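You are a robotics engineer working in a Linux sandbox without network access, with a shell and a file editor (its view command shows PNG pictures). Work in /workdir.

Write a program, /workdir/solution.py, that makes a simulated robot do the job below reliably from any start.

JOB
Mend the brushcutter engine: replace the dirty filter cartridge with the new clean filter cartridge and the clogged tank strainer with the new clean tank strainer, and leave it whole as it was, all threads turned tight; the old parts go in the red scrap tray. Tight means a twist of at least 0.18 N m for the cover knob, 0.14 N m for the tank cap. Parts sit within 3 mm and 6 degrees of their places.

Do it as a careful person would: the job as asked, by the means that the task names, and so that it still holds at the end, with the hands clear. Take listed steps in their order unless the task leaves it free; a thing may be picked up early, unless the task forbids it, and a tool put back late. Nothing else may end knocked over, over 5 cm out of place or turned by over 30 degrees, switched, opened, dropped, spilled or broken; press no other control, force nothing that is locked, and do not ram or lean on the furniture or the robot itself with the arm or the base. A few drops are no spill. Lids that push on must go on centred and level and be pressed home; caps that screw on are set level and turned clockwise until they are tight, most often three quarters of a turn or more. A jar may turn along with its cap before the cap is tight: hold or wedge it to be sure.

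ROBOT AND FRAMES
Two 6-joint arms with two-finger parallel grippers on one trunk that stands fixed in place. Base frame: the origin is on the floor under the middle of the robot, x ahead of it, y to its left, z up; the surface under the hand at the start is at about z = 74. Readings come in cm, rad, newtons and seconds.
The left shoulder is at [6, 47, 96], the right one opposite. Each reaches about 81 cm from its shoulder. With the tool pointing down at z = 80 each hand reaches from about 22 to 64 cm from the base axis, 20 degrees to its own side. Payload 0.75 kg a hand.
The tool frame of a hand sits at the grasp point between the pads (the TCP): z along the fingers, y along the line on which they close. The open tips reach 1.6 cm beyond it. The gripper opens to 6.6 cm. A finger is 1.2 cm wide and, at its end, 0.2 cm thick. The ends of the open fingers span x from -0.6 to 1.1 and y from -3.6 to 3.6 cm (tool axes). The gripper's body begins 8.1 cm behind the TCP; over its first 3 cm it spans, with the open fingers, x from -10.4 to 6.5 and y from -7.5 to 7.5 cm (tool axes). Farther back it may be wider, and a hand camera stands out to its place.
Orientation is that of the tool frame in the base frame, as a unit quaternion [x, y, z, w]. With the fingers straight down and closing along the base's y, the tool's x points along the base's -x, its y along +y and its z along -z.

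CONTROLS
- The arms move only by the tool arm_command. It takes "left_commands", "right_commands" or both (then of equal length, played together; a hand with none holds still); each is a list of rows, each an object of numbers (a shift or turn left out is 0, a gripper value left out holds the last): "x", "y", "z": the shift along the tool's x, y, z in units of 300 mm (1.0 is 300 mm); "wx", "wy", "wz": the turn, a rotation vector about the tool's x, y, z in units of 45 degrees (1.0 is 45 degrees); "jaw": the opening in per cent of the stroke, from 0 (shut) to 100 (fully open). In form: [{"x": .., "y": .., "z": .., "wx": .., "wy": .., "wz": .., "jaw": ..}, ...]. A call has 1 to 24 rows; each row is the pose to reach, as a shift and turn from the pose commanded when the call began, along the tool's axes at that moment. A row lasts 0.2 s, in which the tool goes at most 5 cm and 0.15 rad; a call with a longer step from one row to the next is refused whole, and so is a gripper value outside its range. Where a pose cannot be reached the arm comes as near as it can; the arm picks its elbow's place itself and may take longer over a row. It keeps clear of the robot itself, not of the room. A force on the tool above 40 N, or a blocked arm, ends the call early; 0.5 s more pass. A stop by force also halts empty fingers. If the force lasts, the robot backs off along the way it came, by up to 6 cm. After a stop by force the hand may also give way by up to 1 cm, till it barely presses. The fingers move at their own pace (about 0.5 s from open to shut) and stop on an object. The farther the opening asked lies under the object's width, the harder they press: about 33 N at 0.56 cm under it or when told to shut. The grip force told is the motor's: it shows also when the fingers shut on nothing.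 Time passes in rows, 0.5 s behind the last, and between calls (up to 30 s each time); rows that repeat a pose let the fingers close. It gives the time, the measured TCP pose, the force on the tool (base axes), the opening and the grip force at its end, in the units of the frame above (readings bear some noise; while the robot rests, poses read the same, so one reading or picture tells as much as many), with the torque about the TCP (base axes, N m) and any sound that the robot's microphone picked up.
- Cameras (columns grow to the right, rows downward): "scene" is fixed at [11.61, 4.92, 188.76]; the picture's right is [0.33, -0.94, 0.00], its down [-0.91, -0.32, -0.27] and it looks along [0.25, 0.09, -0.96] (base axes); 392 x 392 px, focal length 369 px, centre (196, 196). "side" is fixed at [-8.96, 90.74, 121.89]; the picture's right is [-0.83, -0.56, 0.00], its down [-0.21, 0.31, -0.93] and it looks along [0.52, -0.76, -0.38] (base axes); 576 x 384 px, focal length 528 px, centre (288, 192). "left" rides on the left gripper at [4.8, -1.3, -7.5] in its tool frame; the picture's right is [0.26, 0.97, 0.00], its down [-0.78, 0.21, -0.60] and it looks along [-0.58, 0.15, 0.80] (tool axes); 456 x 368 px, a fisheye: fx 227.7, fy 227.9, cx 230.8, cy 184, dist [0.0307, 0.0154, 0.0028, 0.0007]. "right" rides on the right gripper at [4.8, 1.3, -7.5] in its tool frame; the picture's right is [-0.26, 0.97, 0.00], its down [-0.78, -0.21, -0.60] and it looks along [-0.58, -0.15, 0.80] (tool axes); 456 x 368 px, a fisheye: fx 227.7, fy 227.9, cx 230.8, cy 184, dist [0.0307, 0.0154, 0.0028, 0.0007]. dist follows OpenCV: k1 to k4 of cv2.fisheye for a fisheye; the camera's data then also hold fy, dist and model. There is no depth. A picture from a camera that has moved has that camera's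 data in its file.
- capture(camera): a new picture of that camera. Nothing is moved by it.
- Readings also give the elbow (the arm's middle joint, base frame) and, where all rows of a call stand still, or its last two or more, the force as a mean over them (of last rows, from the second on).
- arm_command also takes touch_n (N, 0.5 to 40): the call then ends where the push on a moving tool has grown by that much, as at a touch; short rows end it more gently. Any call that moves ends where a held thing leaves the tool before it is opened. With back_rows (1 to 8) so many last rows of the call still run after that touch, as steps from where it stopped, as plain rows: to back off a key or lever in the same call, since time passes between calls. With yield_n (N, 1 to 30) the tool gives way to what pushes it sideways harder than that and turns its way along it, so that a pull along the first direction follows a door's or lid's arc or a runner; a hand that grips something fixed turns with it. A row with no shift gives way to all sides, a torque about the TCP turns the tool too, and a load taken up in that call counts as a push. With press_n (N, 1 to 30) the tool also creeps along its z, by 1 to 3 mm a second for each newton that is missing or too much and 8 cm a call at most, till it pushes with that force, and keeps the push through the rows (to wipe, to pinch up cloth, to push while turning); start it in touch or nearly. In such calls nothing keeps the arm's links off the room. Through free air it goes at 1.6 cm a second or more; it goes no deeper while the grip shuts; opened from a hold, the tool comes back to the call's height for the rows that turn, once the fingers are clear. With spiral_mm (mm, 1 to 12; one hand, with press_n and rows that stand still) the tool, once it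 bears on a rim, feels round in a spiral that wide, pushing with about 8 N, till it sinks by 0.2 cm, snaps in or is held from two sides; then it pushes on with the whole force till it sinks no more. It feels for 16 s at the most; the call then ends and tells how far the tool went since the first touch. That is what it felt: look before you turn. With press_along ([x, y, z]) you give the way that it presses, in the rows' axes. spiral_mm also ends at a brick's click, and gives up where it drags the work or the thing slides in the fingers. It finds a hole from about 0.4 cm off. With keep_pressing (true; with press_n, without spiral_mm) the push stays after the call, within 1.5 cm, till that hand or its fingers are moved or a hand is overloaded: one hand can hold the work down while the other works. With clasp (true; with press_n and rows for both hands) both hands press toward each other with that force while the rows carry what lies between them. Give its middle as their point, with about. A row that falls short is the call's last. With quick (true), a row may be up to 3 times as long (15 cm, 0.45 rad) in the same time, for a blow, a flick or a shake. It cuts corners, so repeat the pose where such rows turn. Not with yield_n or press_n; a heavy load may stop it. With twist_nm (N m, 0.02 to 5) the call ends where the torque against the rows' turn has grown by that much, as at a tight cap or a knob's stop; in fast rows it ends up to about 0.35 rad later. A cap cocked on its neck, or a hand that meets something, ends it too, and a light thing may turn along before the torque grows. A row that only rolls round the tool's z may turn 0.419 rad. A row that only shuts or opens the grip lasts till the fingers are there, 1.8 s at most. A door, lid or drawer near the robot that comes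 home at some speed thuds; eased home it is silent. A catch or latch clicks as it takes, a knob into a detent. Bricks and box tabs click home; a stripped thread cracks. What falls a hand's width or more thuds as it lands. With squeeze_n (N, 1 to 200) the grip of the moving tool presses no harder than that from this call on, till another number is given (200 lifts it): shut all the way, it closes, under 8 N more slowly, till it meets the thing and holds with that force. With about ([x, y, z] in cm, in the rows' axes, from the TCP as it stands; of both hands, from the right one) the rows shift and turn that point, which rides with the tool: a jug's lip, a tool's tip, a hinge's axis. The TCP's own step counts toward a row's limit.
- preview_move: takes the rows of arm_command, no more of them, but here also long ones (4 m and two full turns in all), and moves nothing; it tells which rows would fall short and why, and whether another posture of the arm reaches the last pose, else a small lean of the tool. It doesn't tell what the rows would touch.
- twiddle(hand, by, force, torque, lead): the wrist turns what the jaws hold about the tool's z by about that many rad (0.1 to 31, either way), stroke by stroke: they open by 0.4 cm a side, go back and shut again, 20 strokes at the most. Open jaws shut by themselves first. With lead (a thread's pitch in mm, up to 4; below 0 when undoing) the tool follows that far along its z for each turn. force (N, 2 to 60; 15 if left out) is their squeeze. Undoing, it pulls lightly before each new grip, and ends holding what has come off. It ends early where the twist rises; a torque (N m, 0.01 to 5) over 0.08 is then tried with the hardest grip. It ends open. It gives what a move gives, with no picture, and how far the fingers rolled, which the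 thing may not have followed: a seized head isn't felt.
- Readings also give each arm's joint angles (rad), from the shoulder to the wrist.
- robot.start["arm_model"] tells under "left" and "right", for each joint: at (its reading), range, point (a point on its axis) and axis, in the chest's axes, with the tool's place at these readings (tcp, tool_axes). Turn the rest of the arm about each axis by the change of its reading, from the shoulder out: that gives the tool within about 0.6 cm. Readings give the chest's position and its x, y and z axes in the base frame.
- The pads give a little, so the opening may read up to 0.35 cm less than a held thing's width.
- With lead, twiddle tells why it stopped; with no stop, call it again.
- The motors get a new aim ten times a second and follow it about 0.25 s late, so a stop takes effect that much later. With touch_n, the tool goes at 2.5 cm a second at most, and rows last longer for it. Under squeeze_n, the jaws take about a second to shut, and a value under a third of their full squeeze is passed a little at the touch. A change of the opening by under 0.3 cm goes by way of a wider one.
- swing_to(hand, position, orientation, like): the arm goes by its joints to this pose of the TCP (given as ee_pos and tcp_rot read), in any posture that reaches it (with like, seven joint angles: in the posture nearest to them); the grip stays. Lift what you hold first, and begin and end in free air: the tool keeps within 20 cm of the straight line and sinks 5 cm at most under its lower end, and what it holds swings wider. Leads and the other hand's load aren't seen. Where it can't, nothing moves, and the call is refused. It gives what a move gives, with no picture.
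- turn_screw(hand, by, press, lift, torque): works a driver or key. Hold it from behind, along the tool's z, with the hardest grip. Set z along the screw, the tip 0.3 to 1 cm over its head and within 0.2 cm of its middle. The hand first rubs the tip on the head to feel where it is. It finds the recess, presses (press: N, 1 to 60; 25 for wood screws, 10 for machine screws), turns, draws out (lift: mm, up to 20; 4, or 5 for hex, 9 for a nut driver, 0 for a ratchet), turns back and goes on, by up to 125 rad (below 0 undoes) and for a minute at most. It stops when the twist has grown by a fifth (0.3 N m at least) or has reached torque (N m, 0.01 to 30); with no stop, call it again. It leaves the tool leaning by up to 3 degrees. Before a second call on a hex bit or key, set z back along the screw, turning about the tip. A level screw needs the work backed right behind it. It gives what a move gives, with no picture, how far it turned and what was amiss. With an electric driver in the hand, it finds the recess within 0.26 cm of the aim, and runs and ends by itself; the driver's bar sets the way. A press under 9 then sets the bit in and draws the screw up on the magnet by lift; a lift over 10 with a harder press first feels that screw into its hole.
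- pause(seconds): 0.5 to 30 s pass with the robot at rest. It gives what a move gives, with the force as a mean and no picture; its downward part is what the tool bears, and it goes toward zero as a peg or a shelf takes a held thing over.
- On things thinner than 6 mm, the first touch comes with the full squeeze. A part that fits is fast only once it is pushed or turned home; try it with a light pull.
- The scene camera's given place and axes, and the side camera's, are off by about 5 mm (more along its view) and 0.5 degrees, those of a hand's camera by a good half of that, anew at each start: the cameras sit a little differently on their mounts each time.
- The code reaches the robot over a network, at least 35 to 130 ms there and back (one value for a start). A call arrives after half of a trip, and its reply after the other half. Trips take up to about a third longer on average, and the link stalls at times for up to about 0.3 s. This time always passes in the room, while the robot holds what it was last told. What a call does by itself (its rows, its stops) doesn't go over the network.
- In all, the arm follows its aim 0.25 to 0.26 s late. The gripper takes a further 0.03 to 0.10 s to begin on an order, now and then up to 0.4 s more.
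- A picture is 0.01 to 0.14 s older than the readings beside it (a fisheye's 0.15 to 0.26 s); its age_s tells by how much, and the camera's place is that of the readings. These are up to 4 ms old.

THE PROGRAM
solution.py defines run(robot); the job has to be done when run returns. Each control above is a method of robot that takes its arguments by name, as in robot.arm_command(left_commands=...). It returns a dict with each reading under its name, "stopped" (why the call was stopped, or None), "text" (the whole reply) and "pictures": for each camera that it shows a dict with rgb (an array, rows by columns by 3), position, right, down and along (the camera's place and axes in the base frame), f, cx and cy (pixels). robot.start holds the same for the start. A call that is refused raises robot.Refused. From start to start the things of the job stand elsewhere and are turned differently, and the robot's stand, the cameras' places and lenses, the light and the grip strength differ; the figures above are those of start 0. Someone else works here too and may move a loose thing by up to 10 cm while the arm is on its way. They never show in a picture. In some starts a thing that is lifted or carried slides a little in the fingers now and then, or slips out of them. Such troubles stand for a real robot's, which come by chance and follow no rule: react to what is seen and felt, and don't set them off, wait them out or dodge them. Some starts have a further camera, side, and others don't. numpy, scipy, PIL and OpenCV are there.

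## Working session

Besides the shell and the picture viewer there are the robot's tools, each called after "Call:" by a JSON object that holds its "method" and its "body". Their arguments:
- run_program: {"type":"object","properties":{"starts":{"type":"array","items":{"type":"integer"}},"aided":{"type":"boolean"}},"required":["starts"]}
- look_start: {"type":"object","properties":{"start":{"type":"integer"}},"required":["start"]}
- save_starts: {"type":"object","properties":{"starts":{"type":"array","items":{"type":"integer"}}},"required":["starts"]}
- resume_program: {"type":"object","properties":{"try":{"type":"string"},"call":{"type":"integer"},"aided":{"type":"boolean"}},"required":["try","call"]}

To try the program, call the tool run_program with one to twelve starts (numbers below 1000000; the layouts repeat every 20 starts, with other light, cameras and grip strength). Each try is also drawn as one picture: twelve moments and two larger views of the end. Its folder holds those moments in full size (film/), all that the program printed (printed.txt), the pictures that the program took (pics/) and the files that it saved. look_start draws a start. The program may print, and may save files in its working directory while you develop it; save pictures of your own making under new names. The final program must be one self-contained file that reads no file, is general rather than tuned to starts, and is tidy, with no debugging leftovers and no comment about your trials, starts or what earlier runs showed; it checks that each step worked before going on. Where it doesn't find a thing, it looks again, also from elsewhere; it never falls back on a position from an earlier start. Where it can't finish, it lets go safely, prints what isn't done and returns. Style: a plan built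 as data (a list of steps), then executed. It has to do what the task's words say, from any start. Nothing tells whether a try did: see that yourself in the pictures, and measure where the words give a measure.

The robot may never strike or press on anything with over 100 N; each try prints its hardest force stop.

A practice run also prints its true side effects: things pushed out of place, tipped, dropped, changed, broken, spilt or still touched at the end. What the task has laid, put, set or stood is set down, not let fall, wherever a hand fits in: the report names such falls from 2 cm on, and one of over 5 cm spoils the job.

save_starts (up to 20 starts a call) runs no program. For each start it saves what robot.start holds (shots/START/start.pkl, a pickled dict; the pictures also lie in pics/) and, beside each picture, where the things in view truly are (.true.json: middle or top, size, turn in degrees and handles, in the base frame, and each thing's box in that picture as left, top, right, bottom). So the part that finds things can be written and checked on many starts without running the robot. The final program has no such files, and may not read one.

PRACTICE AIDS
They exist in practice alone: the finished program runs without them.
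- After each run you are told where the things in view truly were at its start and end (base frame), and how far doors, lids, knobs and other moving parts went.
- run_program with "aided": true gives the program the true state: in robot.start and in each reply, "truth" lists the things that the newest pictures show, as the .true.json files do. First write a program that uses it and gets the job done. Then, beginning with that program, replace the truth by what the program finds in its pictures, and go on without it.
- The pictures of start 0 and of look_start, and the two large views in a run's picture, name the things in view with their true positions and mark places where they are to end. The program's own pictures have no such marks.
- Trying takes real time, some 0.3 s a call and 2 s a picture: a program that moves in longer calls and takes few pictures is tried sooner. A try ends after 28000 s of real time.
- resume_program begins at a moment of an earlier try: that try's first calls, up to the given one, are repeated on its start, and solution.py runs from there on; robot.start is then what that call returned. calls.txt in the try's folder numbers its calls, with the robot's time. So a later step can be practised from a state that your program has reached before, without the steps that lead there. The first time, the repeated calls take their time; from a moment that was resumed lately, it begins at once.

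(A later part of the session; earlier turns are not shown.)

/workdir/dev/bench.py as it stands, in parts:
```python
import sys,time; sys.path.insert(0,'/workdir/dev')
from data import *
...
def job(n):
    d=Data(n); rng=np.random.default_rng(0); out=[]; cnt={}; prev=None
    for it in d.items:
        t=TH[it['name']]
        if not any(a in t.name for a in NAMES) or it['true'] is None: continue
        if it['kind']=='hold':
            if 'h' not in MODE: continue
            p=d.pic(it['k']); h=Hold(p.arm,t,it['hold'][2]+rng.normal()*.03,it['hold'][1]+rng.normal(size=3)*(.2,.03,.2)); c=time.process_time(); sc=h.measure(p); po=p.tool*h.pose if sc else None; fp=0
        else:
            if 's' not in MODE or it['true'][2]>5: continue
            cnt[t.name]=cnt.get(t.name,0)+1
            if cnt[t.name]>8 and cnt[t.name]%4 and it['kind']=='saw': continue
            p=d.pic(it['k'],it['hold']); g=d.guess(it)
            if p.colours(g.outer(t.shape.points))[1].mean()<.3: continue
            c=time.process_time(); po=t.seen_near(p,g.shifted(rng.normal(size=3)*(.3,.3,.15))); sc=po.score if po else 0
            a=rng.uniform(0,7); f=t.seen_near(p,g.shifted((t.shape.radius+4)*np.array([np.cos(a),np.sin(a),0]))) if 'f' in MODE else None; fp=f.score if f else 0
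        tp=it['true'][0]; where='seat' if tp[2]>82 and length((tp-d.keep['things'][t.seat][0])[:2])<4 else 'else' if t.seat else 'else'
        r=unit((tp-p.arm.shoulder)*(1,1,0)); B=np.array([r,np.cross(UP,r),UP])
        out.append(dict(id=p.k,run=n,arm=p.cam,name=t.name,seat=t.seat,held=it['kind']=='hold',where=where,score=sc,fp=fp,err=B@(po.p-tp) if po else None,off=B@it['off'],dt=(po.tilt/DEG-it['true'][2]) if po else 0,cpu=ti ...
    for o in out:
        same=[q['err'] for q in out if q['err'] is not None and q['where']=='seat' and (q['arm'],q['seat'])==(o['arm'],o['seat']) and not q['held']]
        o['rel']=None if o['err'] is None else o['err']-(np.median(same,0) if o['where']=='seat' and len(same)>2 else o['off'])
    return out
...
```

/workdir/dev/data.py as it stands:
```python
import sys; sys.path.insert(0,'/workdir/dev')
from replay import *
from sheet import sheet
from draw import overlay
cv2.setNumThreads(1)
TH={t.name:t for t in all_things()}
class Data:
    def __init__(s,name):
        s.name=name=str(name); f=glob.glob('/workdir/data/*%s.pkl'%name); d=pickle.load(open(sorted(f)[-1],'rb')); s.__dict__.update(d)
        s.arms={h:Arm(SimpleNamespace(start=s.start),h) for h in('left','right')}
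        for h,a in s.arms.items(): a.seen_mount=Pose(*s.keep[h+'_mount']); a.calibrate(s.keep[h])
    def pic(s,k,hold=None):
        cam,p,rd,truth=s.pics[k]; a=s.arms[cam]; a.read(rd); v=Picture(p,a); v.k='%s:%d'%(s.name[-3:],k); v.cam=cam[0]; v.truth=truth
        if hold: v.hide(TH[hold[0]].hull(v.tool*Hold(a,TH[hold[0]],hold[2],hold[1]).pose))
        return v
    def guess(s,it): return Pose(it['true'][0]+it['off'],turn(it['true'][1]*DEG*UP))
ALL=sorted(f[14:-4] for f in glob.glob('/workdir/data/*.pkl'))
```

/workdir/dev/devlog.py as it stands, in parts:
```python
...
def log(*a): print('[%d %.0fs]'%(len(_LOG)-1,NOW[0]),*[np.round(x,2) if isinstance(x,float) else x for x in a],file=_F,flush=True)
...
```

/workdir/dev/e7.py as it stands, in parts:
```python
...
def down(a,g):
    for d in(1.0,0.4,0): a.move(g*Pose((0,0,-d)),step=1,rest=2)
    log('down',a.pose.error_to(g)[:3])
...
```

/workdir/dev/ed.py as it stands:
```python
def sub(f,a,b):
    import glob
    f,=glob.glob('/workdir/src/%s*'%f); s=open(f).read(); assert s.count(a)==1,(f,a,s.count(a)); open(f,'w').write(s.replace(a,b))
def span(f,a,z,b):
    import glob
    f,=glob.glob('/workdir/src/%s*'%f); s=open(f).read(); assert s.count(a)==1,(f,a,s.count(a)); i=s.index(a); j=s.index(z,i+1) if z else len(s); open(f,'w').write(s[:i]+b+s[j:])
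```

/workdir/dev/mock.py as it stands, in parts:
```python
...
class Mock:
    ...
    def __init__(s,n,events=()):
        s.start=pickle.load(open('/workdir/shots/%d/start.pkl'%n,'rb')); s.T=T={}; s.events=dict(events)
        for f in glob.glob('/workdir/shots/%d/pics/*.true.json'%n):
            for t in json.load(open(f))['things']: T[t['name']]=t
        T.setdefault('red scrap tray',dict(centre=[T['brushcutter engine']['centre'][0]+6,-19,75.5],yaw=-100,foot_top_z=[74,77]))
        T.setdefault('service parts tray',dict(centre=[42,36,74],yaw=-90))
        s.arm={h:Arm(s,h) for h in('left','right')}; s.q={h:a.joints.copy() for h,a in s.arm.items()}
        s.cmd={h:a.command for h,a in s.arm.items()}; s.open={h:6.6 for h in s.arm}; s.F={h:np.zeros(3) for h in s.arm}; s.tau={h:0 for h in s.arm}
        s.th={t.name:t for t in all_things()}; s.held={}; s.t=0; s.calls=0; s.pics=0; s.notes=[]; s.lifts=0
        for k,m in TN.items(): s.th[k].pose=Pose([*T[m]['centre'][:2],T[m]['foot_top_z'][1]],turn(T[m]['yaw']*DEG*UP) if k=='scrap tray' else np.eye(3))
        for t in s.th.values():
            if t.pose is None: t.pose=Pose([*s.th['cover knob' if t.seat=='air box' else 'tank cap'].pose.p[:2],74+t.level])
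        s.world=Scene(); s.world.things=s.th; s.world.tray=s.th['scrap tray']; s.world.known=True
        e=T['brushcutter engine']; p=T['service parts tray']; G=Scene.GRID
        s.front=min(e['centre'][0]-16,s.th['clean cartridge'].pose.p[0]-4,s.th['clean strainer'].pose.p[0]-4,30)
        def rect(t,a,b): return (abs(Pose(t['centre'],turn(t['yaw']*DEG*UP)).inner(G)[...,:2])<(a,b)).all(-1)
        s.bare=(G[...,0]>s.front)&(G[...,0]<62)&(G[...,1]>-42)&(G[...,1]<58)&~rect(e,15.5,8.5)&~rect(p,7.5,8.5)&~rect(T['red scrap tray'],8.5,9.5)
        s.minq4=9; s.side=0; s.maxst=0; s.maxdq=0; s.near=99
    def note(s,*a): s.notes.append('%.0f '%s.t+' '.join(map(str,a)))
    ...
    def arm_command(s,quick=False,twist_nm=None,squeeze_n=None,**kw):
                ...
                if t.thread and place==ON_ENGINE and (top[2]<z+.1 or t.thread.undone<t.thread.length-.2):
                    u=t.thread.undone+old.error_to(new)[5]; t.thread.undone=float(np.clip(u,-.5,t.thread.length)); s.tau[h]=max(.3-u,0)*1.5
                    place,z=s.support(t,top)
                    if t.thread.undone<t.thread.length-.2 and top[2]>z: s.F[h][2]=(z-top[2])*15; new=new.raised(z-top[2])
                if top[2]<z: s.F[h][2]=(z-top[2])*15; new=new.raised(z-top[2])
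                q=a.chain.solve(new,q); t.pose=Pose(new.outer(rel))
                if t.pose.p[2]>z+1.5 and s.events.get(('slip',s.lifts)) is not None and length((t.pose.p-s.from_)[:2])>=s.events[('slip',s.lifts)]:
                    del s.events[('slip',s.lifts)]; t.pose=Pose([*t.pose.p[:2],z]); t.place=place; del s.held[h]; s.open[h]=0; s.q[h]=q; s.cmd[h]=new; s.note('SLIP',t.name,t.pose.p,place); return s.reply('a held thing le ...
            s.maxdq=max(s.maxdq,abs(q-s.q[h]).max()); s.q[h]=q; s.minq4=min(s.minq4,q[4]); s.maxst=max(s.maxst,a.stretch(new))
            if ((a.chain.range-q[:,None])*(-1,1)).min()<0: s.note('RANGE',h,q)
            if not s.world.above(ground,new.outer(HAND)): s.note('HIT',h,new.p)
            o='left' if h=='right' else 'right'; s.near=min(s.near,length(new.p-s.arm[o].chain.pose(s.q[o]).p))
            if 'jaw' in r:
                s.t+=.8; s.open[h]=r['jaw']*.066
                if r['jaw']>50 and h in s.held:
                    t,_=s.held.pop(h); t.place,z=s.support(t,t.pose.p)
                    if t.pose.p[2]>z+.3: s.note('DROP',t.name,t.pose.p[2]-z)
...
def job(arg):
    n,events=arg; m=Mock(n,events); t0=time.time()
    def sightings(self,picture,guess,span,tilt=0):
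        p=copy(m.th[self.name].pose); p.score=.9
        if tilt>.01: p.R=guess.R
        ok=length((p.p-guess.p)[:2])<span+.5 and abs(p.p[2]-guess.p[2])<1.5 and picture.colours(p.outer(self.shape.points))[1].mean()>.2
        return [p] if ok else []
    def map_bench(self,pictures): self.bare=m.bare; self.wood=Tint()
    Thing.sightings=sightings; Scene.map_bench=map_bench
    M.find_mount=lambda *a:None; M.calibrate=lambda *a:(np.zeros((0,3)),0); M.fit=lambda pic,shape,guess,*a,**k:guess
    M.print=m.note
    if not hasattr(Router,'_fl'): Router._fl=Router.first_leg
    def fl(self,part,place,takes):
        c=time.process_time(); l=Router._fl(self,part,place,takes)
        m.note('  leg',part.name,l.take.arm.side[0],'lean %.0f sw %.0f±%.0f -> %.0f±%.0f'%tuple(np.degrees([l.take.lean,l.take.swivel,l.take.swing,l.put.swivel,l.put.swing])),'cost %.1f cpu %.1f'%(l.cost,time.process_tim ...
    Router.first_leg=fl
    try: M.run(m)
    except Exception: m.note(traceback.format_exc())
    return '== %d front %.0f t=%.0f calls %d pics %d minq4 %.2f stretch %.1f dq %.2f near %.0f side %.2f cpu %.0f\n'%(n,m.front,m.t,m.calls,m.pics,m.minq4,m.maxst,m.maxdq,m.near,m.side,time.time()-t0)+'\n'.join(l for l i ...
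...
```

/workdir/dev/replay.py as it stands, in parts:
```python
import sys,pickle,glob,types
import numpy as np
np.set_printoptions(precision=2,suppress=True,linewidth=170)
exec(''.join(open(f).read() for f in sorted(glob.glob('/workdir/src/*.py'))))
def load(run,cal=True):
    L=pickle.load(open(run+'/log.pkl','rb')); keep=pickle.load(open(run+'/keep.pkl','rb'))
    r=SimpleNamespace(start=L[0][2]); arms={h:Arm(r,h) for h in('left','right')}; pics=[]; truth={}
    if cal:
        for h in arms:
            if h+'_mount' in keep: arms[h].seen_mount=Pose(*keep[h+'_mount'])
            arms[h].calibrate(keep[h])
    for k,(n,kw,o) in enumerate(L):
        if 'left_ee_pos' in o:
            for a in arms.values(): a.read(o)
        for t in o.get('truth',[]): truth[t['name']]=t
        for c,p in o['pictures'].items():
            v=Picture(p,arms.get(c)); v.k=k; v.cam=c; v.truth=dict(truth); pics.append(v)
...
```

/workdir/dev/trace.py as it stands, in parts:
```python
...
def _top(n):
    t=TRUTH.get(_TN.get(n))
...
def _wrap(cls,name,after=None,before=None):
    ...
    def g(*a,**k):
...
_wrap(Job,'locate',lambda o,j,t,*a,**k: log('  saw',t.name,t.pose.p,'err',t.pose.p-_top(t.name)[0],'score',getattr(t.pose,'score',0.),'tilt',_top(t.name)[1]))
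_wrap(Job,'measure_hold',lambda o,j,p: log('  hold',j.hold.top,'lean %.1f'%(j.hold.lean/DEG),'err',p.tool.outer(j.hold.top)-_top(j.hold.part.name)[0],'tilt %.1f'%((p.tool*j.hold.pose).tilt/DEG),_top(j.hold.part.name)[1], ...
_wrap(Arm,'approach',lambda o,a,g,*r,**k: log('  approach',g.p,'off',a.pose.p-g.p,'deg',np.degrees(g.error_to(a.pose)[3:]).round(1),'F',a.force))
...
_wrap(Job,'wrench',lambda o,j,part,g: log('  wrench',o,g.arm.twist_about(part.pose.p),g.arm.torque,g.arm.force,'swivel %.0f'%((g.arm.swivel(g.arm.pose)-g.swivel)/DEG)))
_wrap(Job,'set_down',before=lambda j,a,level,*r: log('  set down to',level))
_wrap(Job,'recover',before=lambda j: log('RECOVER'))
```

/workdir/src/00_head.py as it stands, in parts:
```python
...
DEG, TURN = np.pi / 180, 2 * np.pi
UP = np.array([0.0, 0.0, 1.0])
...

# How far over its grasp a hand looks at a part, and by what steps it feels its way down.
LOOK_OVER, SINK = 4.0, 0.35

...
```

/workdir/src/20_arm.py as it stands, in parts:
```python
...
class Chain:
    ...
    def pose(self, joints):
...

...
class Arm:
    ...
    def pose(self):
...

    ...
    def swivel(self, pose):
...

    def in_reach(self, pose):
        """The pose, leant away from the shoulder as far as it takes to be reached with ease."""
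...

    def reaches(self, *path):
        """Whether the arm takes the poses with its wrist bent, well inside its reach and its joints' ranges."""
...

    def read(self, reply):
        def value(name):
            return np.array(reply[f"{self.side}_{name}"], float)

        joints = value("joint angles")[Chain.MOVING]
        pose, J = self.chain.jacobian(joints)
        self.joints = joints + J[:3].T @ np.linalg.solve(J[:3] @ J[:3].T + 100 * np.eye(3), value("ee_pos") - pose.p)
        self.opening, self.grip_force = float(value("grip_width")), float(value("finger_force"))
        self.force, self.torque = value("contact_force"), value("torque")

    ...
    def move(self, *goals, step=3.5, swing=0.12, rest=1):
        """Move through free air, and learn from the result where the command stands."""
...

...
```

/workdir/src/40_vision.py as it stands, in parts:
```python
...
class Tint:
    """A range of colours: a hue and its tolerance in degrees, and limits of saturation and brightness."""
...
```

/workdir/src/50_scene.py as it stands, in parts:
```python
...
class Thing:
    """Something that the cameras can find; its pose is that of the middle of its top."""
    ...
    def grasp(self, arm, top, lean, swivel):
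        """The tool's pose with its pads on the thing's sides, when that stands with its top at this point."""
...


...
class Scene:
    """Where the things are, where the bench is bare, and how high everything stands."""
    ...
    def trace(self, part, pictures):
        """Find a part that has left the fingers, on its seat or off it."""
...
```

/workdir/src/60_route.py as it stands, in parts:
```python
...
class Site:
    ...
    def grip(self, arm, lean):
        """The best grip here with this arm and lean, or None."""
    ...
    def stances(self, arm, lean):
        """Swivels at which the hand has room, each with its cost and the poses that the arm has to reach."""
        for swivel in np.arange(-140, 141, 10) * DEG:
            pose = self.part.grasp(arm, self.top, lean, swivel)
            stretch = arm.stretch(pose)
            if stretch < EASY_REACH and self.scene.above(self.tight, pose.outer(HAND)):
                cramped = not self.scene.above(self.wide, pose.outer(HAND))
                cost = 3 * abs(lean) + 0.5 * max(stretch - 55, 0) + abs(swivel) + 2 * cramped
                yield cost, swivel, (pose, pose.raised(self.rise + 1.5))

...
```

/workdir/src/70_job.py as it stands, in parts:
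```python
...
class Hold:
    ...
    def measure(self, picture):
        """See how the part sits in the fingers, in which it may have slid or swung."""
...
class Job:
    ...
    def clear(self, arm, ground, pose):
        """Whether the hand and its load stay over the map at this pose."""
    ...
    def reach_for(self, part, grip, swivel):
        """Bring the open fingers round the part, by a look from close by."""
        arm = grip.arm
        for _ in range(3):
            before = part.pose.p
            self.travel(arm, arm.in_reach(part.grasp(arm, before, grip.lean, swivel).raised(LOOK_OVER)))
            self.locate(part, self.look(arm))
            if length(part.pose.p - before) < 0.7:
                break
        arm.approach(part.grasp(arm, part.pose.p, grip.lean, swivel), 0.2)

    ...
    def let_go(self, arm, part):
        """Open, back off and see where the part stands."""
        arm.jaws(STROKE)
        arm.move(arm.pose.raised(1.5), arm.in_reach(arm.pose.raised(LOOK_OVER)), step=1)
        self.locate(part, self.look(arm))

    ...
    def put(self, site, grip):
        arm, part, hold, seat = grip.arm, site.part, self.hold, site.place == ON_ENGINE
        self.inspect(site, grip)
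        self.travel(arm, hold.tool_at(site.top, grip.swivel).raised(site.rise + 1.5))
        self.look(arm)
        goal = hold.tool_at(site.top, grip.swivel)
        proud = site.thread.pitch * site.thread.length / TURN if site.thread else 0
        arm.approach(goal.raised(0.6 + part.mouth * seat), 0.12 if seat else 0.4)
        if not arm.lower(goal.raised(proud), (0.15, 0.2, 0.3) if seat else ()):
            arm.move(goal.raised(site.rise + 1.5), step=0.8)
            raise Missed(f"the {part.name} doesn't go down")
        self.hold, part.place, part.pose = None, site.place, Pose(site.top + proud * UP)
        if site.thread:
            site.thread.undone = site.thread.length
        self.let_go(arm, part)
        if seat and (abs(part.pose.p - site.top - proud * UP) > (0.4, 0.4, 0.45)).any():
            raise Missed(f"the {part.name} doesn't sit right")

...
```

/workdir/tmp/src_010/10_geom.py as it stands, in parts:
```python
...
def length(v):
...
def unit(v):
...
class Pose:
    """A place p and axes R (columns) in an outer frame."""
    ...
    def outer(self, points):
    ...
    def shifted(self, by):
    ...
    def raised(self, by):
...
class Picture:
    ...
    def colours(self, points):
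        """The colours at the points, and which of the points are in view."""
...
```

View /workdir/tmp/a.png

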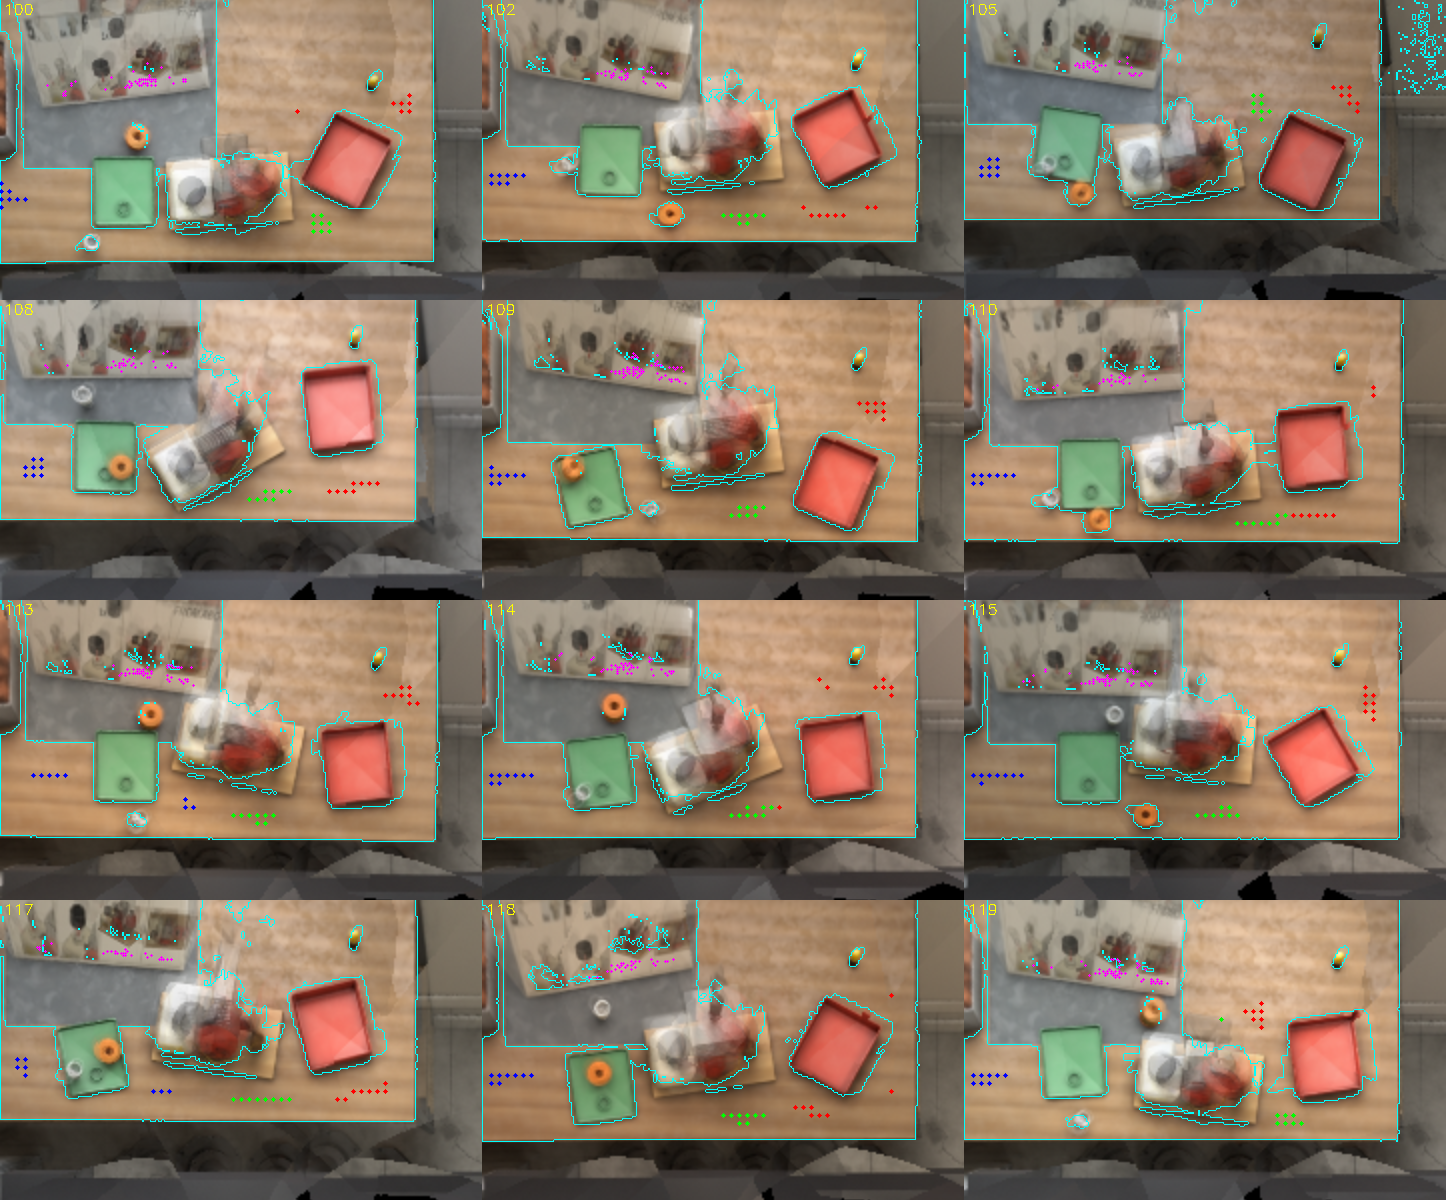

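```bash
cd /workdir && cat > tmp/e.py <<'E'
import sys,re; sys.path.insert(0,'/workdir/dev')
from ed import *
sub('70','''            arm.move(goal.raised(site.rise + 1.5), step=0.8)
''','''            arm.move(goal.raised(site.rise + 1.5), step=0.8)
            self.scene.shunned.append(site.top)
''')
s=open('dev/mock.py').read()
i=s.index('    def sightings('); j=s.index('    M.find_mount')
s=s[:i]+'''    def near(self,picture,guess,span,tilt=0):
        p=copy(m.th[self.name].pose); p.score=.9
        if tilt>.01: p.R=guess.R
        ok=length((p.p-guess.p)[:2])<span+.5 and abs(p.p[2]-guess.p[2])<1.5 and picture.colours(p.outer(self.shape.points))[1].mean()>.2
        return p if ok else None
    Thing.best_fit=lambda self,pic,gs,tilt=0:near(self,pic,gs[0],.8,tilt)
    Thing.seen_near=lambda self,pic,g:near(self,pic,g,2.5)
    Thing.search=lambda self,pics,level:([p for pic in pics if (p:=near(self,pic,Pose([*pic.tool.p[:2],74+level]),24))]+[None,None])[1]
    def map_bench(self,pictures): self.bare=m.bare; self.wood={p.arm:Tint() for p in pictures}
    Scene.map_bench=map_bench
'''+s[j:]
s=s.replace("; M.fit=lambda pic,shape,guess,*a,**k:guess","")
s=s.replace("s.front=min(e['centre'][0]-16,s.th['clean cartridge'].pose.p[0]-4,s.th['clean strainer'].pose.p[0]-4,30)","s.front=min(e['centre'][0]-16,s.th['clean cartridge'].pose.p[0]-4,s.th['clean strainer'].pose.p[0]-4,p['centre'][0]-16)")
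open('dev/mock.py','w').write(s)
s=open('dev/trace.py').read()
s=''.join(l for l in s.splitlines(True) if not any(k in l for k in("'measure_hold'","'rub'","'set_down'","'lower'")))
s+='''_wrap(Hold,'measure',lambda o,h,p: log('  hold',h.top,'lean %.1f'%(h.lean/DEG),'err',p.tool.outer(h.top)-_top(h.part.name)[0],'tilt %.1f'%((p.tool*h.pose).tilt/DEG),_top(h.part.name)[1],'UNSEEN' if h.top is h._t else ''),lambda h,p: setattr(h,'_t',h.top))
_LOW=[]
def _followed(o,a,path,**k):
    if _LOW: _LOW.append((len(path)>1,a.pose.p-_LOW[0].p,a.force[2]))
def _lowered(o,a,g,*r):
    d=unit((g.p-a.shoulder)*(1,1,0)); B=np.array([d,np.cross(UP,d),UP]); S=_LOW[1:]; _LOW.clear()
    log('  lower',o,*['%s%s F%.0f'%('RUB' if s[0] else '',B@s[1],s[2]) for k,s in enumerate(S) if k in(0,len(S)-1) or s[0] or S[k+1][0]])
_wrap(Arm,'follow',_followed)
_wrap(Arm,'lower',_lowered,lambda a,g,*r: _LOW.__setitem__(slice(None),[g]))
'''
open('dev/trace.py','w').write(s)
s=open('dev/bench.py').read().replace("sc=h.measure(p);","t0=h.top; h.measure(p); sc=h.top is not t0;"); open('dev/bench.py','w').write(s)
E
python tmp/e.py && time python dev/mock.py
```

```text
== 0 front 21 t=923 calls 631 pics 105 minq4 0.26 stretch 58.0 dq 0.36 near 32 side 0.22 cpu 27
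923 Done: both parts are renewed and the engine is closed.
== 1 front 26 t=956 calls 665 pics 113 minq4 0.25 stretch 57.8 dq 0.36 near 29 side 0.35 cpu 28
956 Done: both parts are renewed and the engine is closed.
== 2 front 27 t=1008 calls 717 pics 122 minq4 0.28 stretch 58.0 dq 0.36 near 27 side 0.34 cpu 26
1008 Done: both parts are renewed and the engine is closed.
== 3 front 23 t=958 calls 665 pics 113 minq4 0.26 stretch 57.7 dq 0.36 near 34 side 0.24 cpu 30
958 Done: both parts are renewed and the engine is closed.
== 4 front 26 t=1016 calls 721 pics 122 minq4 0.25 stretch 57.8 dq 0.61 near 43 side 0.35 cpu 26
1016 Done: both parts are renewed and the engine is closed.
== 5 front 28 t=1028 calls 724 pics 122 minq4 0.26 stretch 58.2 dq 0.36 near 40 side 0.19 cpu 23
1028 Done: both parts are renewed and the engine is closed.
== 6 front 26 t=997 calls 696 pics 118 minq4 0.35 stretch 58.0 dq 0.38 near 32 side 0.35 cpu 22
997 Done: both parts are renewed and the engine is closed.
== 7 front 18 t=862 calls 566 pics 94 minq4 0.33 stretch 57.7 dq 0.36 near 34 side 0.27 cpu 22
862 Done: both parts are renewed and the engine is closed.
== 8 front 29 t=1081 calls 780 pics 132 minq4 0.17 stretch 57.8 dq 0.59 near 44 side 0.19 cpu 25
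1081 Done: both parts are renewed and the engine is closed.
== 9 front 22 t=1074 calls 781 pics 133 minq4 0.27 stretch 57.9 dq 0.48 near 27 side 0.33 cpu 24
1074 Done: both parts are renewed and the engine is closed.
== 10 front 25 t=1028 calls 723 pics 123 minq4 0.25 stretch 57.8 dq 0.90 near 35 side 0.20 cpu 36
1028 Done: both parts are renewed and the engine is closed.
== 11 front 25 t=963 calls 666 pics 113 minq4 0.33 stretch 57.8 dq 0.48 near 34 side 0.34 cpu 23
963 Done: both parts are renewed and the engine is closed.
== 12 front 28 t=1018 calls 720 pics 122 minq4 0.25 stretch 57.9 dq 0.36 near 42 side 0.34 cpu 25
1018 Done: both parts are renewed and the engine is closed.
== 13 front 25 t=990 calls 694 pics 118 minq4 0.29 stretch 58.0 dq 0.39 near 31 side 0.31 cpu 23
990 Done: both parts are renewed and the engine is closed.
== 14 front 25 t=1075 calls 782 pics 133 minq4 0.26 stretch 57.6 dq 0.40 near 32 side 0.22 cpu 33
1075 Done: both parts are renewed and the engine is closed.
== 15 front 26 t=1044 calls 754 pics 128 minq4 0.15 stretch 57.8 dq 0.82 near 35 side 0.32 cpu 25
1044 Done: both parts are renewed and the engine is closed.
== 16 front 24 t=910 calls 623 pics 106 minq4 0.27 stretch 57.9 dq 0.36 near 36 side 0.23 cpu 25
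910 Done: both parts are renewed and the engine is closed.
== 17 front 29 t=1044 calls 757 pics 128 minq4 0.14 stretch 57.8 dq 0.75 near 44 side 0.33 cpu 24
1044 Done: both parts are renewed and the engine is closed.
== 18 front 22 t=1040 calls 746 pics 127 minq4 0.23 stretch 57.3 dq 0.42 near 25 side 0.27 cpu 29
1040 Done: both parts are renewed and the engine is closed.
== 19 front 23 t=847 calls 563 pics 94 minq4 0.31 stretch 57.7 dq 0.36 near 33 side 0.26 cpu 27
847 Done: both parts are renewed and the engine is closed.
real	4m23.259s
user	8m28.830s
sys	0m7.049s
```

```bash
cd /workdir && cat > tmp/e.py <<'E'
import sys,re; sys.path.insert(0,'/workdir/dev')
from ed import *
sub('20','    def read(self','''    def stand_off(self, grasp):
        """The pose from which the hand looks at a part: as straight over its grasp as the arm reaches."""
        poses = [grasp.shifted(STAND_OFF * unit(share * UP - (1 - share) * grasp.R[:, 2])) for share in (1, 0.7, 0.35, 0)]
        return next(filter(self.reaches, poses), poses[-1])

    def read(self''')
sub('00','# How far over its grasp a hand looks at a part, and by what steps it feels its way down.\nLOOK_OVER,','# How far off its grasp a hand looks at a part, and by what steps it feels its way down.\nSTAND_OFF,')
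sub('70','arm.in_reach(part.grasp(arm, before, grip.lean, swivel).raised(LOOK_OVER))','arm.stand_off(part.grasp(arm, before, grip.lean, swivel))')
sub('70','arm.move(arm.pose.raised(1.5), arm.in_reach(arm.pose.raised(LOOK_OVER)), step=1)','arm.move(arm.stand_off(arm.pose), step=1)')
s=open('dev/mock.py').read()
s=s.replace("            s.maxdq=max(","            if abs(q-s.q[h]).max()>.55 or q[4]<.2: s.note('WRIST',h,new.p.round(),'lean %.0f sw %.0f'%(180-new.tilt/DEG,a.swivel(new)/DEG),q.round(2),h in s.held)\n            s.maxdq=max(")
open('dev/mock.py','w').write(s)
E
python tmp/e.py && time python dev/mock.py 4 8 10 15 17 9
```

```text
== 4 front 26 t=1016 calls 721 pics 122 minq4 0.25 stretch 58.3 dq 0.61 near 43 side 0.35 cpu 29
365 WRIST left [30. 35. 85.] lean 31 sw 28 [ 0.74 -0.16  2.7  -1.12  0.4   1.76] False
366 WRIST left [30. 33. 82.] lean 35 sw 30 [ 0.84  0.02  2.71 -1.63  0.45  2.37] False
1016 Done: both parts are renewed and the engine is closed.
== 8 front 29 t=1082 calls 780 pics 132 minq4 0.17 stretch 58.0 dq 0.66 near 44 side 0.19 cpu 30
343 WRIST right [ 39. -33.  90.] lean 40 sw -10 [ 0.5  -0.12  2.49 -1.11  0.2   1.31] True
344 WRIST right [ 39. -33.  87.] lean 40 sw -10 [ 0.5  -0.04  2.52 -1.68  0.18  1.9 ] True
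356 WRIST right [ 36. -33.  89.] lean 40 sw -11 [ 0.53 -0.19  2.58 -1.2   0.2   1.43] False
469 WRIST right [ 36. -34.  87.] lean 40 sw -11 [ 0.53 -0.09  2.61 -1.86  0.2   2.1 ] False
481 WRIST right [ 39. -33.  88.] lean 40 sw -10 [ 0.5  -0.06  2.52 -1.52  0.17  1.73] True
481 WRIST right [ 39. -33.  90.] lean 40 sw -10 [ 0.5  -0.14  2.49 -0.97  0.21  1.17] True
566 WRIST left [51.  3. 92.] lean 40 sw 7 [ 0.8   0.61  1.3  -0.19  0.55  0.28] False
581 WRIST left [51.  3. 92.] lean 40 sw 7 [ 0.8   0.61  1.3  -0.19  0.55  0.28] False
595 WRIST left [51.  3. 93.] lean 40 sw 7 [ 0.8   0.6   1.29 -0.19  0.57  0.28] False
605 WRIST left [51.  3. 93.] lean 40 sw 7 [ 0.8   0.6   1.29 -0.19  0.56  0.28] False
615 WRIST left [51.  3. 92.] lean 40 sw 7 [ 0.8   0.6   1.29 -0.19  0.56  0.28] False
625 WRIST left [51.  3. 92.] lean 40 sw 7 [ 0.8   0.6   1.29 -0.19  0.56  0.28] False
635 WRIST left [51.  3. 92.] lean 40 sw 7 [ 0.8   0.6   1.29 -0.19  0.56  0.28] False
645 WRIST left [51.  3. 92.] lean 40 sw 7 [ 0.8   0.6   1.29 -0.19  0.56  0.28] False
655 WRIST left [51.  3. 92.] lean 40 sw 7 [ 0.8   0.61  1.29 -0.19  0.56  0.28] False
664 WRIST left [51.  3. 92.] lean 40 sw 7 [ 0.8   0.61  1.29 -0.19  0.56  0.28] False
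674 WRIST left [51.  3. 92.] lean 40 sw 7 [ 0.8   0.61  1.29 -0.19  0.56  0.28] False
684 WRIST left [51.  3. 92.] lean 40 sw 7 [ 0.8   0.61  1.29 -0.19  0.56  0.28] False
694 WRIST left [51.  3. 92.] lean 40 sw 7 [ 0.8   0.61  1.29 -0.19  0.56  0.28] False
704 WRIST left [51.  3. 92.] lean 40 sw 7 [ 0.8   0.61  1.29 -0.19  0.56  0.28] False
714 WRIST left [51.  3. 92.] lean 40 sw 7 [ 0.8   0.61  1.29 -0.19  0.56  0.28] False
724 WRIST left [51.  3. 92.] lean 40 sw 7 [ 0.8   0.61  1.29 -0.19  0.56  0.28] False
734 WRIST left [51.  3. 92.] lean 40 sw 7 [ 0.8   0.61  1.29 -0.19  0.56  0.28] False
744 WRIST left [51.  3. 92.] lean 40 sw 7 [ 0.8   0.61  1.29 -0.19  0.55  0.28] False
754 WRIST left [51.  3. 92.] lean 40 sw 7 [ 0.8   0.61  1.29 -0.19  0.55  0.28] False
764 WRIST left [51.  3. 92.] lean 40 sw 7 [ 0.8   0.61  1.3  -0.19  0.55  0.28] False
774 WRIST left [51.  3. 92.] lean 40 sw 7 [ 0.8   0.61  1.3  -0.19  0.55  0.28] False
1082 Done: both parts are renewed and the engine is closed.
== 10 front 25 t=1028 calls 723 pics 123 minq4 0.25 stretch 58.2 dq 0.90 near 35 side 0.20 cpu 57
365 WRIST left [30. 32. 82.] lean 30 sw -20 [ 0.38 -0.    2.67  1.53  0.26 -2.  ] False
1028 Done: both parts are renewed and the engine is closed.
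== 15 front 26 t=1044 calls 754 pics 128 minq4 0.15 stretch 57.9 dq 0.81 near 35 side 0.32 cpu 36
397 WRIST left [29. 22. 87.] lean 35 sw -11 [ 0.74 -0.07  2.51  1.    0.19 -1.23] False
397 WRIST left [29. 22. 84.] lean 35 sw -11 [ 0.74  0.05  2.54  1.81  0.17 -2.04] False
397 WRIST left [29. 22. 81.] lean 35 sw -11 [ 0.74  0.17  2.55  2.41  0.24 -2.65] False
409 WRIST left [30. 20. 81.] lean 35 sw -10 [ 0.76  0.18  2.47  2.22  0.18 -2.43] True
409 WRIST left [30. 20. 84.] lean 35 sw -10 [ 0.76  0.11  2.46  1.73  0.15 -1.94] True
409 WRIST left [30. 20. 86.] lean 35 sw -10 [ 0.76  0.03  2.45  1.15  0.15 -1.36] True
1044 Done: both parts are renewed and the engine is closed.
== 17 front 29 t=1044 calls 757 pics 128 minq4 0.14 stretch 57.8 dq 0.88 near 44 side 0.33 cpu 39
304 WRIST left [37. 25. 85.] lean 35 sw -10 [ 0.54  0.09  2.4   1.19  0.16 -1.4 ] True
305 WRIST left [37. 25. 83.] lean 35 sw -10 [ 0.54  0.17  2.42  1.83  0.15 -2.05] True
305 WRIST left [37. 25. 80.] lean 35 sw -10 [ 0.54  0.25  2.42  2.31  0.2  -2.53] True
317 WRIST left [35. 27. 83.] lean 35 sw -11 [ 0.52  0.1   2.5   1.89  0.16 -2.12] False
317 WRIST left [35. 27. 87.] lean 35 sw -11 [ 0.52 -0.02  2.47  1.02  0.18 -1.24] False
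392 WRIST left [47. 38. 82.] lean 35 sw -20 [ 0.1   0.28  2.26  1.41  0.27 -1.81] False
477 WRIST left [35. 27. 87.] lean 35 sw -11 [ 0.52 -0.02  2.47  1.02  0.19 -1.24] False
477 WRIST left [35. 27. 83.] lean 35 sw -11 [ 0.52  0.1   2.5   1.89  0.17 -2.12] False
478 WRIST left [35. 27. 80.] lean 35 sw -11 [ 0.52  0.24  2.5   2.46  0.25 -2.71] False
489 WRIST left [37. 25. 81.] lean 35 sw -10 [ 0.54  0.24  2.43  2.25  0.18 -2.47] True
489 WRIST left [37. 25. 83.] lean 35 sw -10 [ 0.54  0.16  2.42  1.75  0.14 -1.96] True
489 WRIST left [37. 25. 85.] lean 35 sw -10 [ 0.54  0.08  2.4   1.14  0.15 -1.34] True
525 WRIST left [49.  1. 92.] lean 40 sw 7 [ 0.85  0.6   1.32 -0.19  0.54  0.28] False
540 WRIST left [49.  1. 92.] lean 40 sw 7 [ 0.85  0.6   1.32 -0.19  0.54  0.28] False
554 WRIST left [49.  1. 93.] lean 40 sw 7 [ 0.85  0.59  1.31 -0.19  0.56  0.28] False
564 WRIST left [49.  1. 93.] lean 40 sw 7 [ 0.85  0.59  1.31 -0.19  0.56  0.28] False
574 WRIST left [49.  1. 92.] lean 40 sw 7 [ 0.85  0.59  1.31 -0.19  0.56  0.28] False
584 WRIST left [49.  1. 92.] lean 40 sw 7 [ 0.85  0.59  1.31 -0.19  0.56  0.28] False
594 WRIST left [49.  1. 92.] lean 40 sw 7 [ 0.85  0.59  1.31 -0.19  0.55  0.28] False
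603 WRIST left [49.  1. 92.] lean 40 sw 7 [ 0.85  0.6   1.31 -0.19  0.55  0.28] False
613 WRIST left [49.  1. 92.] lean 40 sw 7 [ 0.85  0.6   1.31 -0.19  0.55  0.28] False
623 WRIST left [49.  1. 92.] lean 40 sw 7 [ 0.85  0.6   1.31 -0.19  0.55  0.28] False
633 WRIST left [49.  1. 92.] lean 40 sw 7 [ 0.85  0.6   1.31 -0.19  0.55  0.28] False
643 WRIST left [49.  1. 92.] lean 40 sw 7 [ 0.85  0.6   1.31 -0.19  0.55  0.28] False
653 WRIST left [49.  1. 92.] lean 40 sw 7 [ 0.85  0.6   1.31 -0.19  0.55  0.28] False
663 WRIST left [49.  1. 92.] lean 40 sw 7 [ 0.85  0.6   1.31 -0.19  0.55  0.28] False
673 WRIST left [49.  1. 92.] lean 40 sw 7 [ 0.85  0.6   1.31 -0.19  0.55  0.28] False
683 WRIST left [49.  1. 92.] lean 40 sw 7 [ 0.85  0.6   1.31 -0.19  0.55  0.28] False
693 WRIST left [49.  1. 92.] lean 40 sw 7 [ 0.85  0.6   1.31 -0.19  0.55  0.28] False
703 WRIST left [49.  1. 92.] lean 40 sw 7 [ 0.85  0.6   1.31 -0.19  0.55  0.28] False
713 WRIST left [49.  1. 92.] lean 40 sw 7 [ 0.85  0.6   1.31 -0.19  0.55  0.28] False
722 WRIST left [49.  1. 92.] lean 40 sw 7 [ 0.85  0.6   1.31 -0.19  0.55  0.28] False
732 WRIST left [49.  1. 92.] lean 40 sw 7 [ 0.85  0.6   1.31 -0.19  0.54  0.28] False
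1044 Done: both parts are renewed and the engine is closed.
== 9 front 22 t=1074 calls 781 pics 133 minq4 0.27 stretch 58.3 dq 0.48 near 27 side 0.33 cpu 40
1074 Done: both parts are renewed and the engine is closed.
real	2m7.354s
user	3m0.199s
sys	0m2.693s
```

```bash
cd /workdir && python - <<'E'
import sys; sys.path.insert(0,'/workdir/dev')
from ed import *
sub('60','(pose, pose.raised(self.rise + 1.5))','(pose, pose.raised(self.rise + 1.5) if self.rise else arm.in_reach(pose.raised(5)))')
E
sed -i 's/if abs(q-s.q\[h\]).max()>.55 or q\[4\]<.2/if abs(q-s.q[h]).max()>.75 or q[4]<.2/' dev/mock.py; python dev/mock.py 8 15 17 10 | cut -c1-150; cat src/*.py dev/devlog.py dev/trace.py > solution.py; rm -rf tmp/src_011; cp -r src tmp/src_011; python -c "
import os; os.chdir('tmp'); exec(open('../solution.py').read())"
```

```text
== 8 front 29 t=1079 calls 780 pics 132 minq4 0.26 stretch 58.0 dq 0.57 near 44 side 0.19 cpu 44
1079 Done: both parts are renewed and the engine is closed.
== 15 front 26 t=1044 calls 754 pics 128 minq4 0.27 stretch 57.9 dq 0.61 near 35 side 0.32 cpu 42
1044 Done: both parts are renewed and the engine is closed.
== 17 front 29 t=1019 calls 727 pics 123 minq4 0.17 stretch 57.8 dq 0.67 near 44 side 0.30 cpu 47
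277 WRIST left [37. 23. 89.] lean 40 sw -10 [ 0.57  0.01  2.39  1.22  0.18 -1.42] True
277 WRIST left [37. 23. 86.] lean 40 sw -10 [ 0.57  0.08  2.41  1.77  0.17 -1.98] True
292 WRIST left [37. 23. 86.] lean 40 sw -10 [ 0.57  0.08  2.41  1.76  0.17 -1.96] False
292 WRIST left [37. 23. 89.] lean 40 sw -10 [ 0.57 -0.01  2.39  1.1   0.18 -1.3 ] False
453 WRIST left [37. 23. 89.] lean 40 sw -10 [ 0.57 -0.01  2.38  1.11  0.19 -1.3 ] False
453 WRIST left [37. 23. 86.] lean 40 sw -10 [ 0.57  0.08  2.41  1.76  0.17 -1.97] False
465 WRIST left [37. 23. 85.] lean 40 sw -10 [ 0.57  0.11  2.42  1.97  0.18 -2.18] True
465 WRIST left [37. 23. 87.] lean 40 sw -10 [ 0.57  0.04  2.4   1.46  0.17 -1.66] True
465 WRIST left [37. 23. 90.] lean 40 sw -10 [ 0.57 -0.03  2.38  0.99  0.2  -1.18] True
1019 Done: both parts are renewed and the engine is closed.
== 10 front 25 t=1028 calls 723 pics 123 minq4 0.25 stretch 58.2 dq 0.90 near 35 side 0.20 cpu 80
365 WRIST left [30. 32. 82.] lean 30 sw -20 [ 0.38 -0.    2.67  1.53  0.26 -2.  ] False
1028 Done: both parts are renewed and the engine is closed.
```

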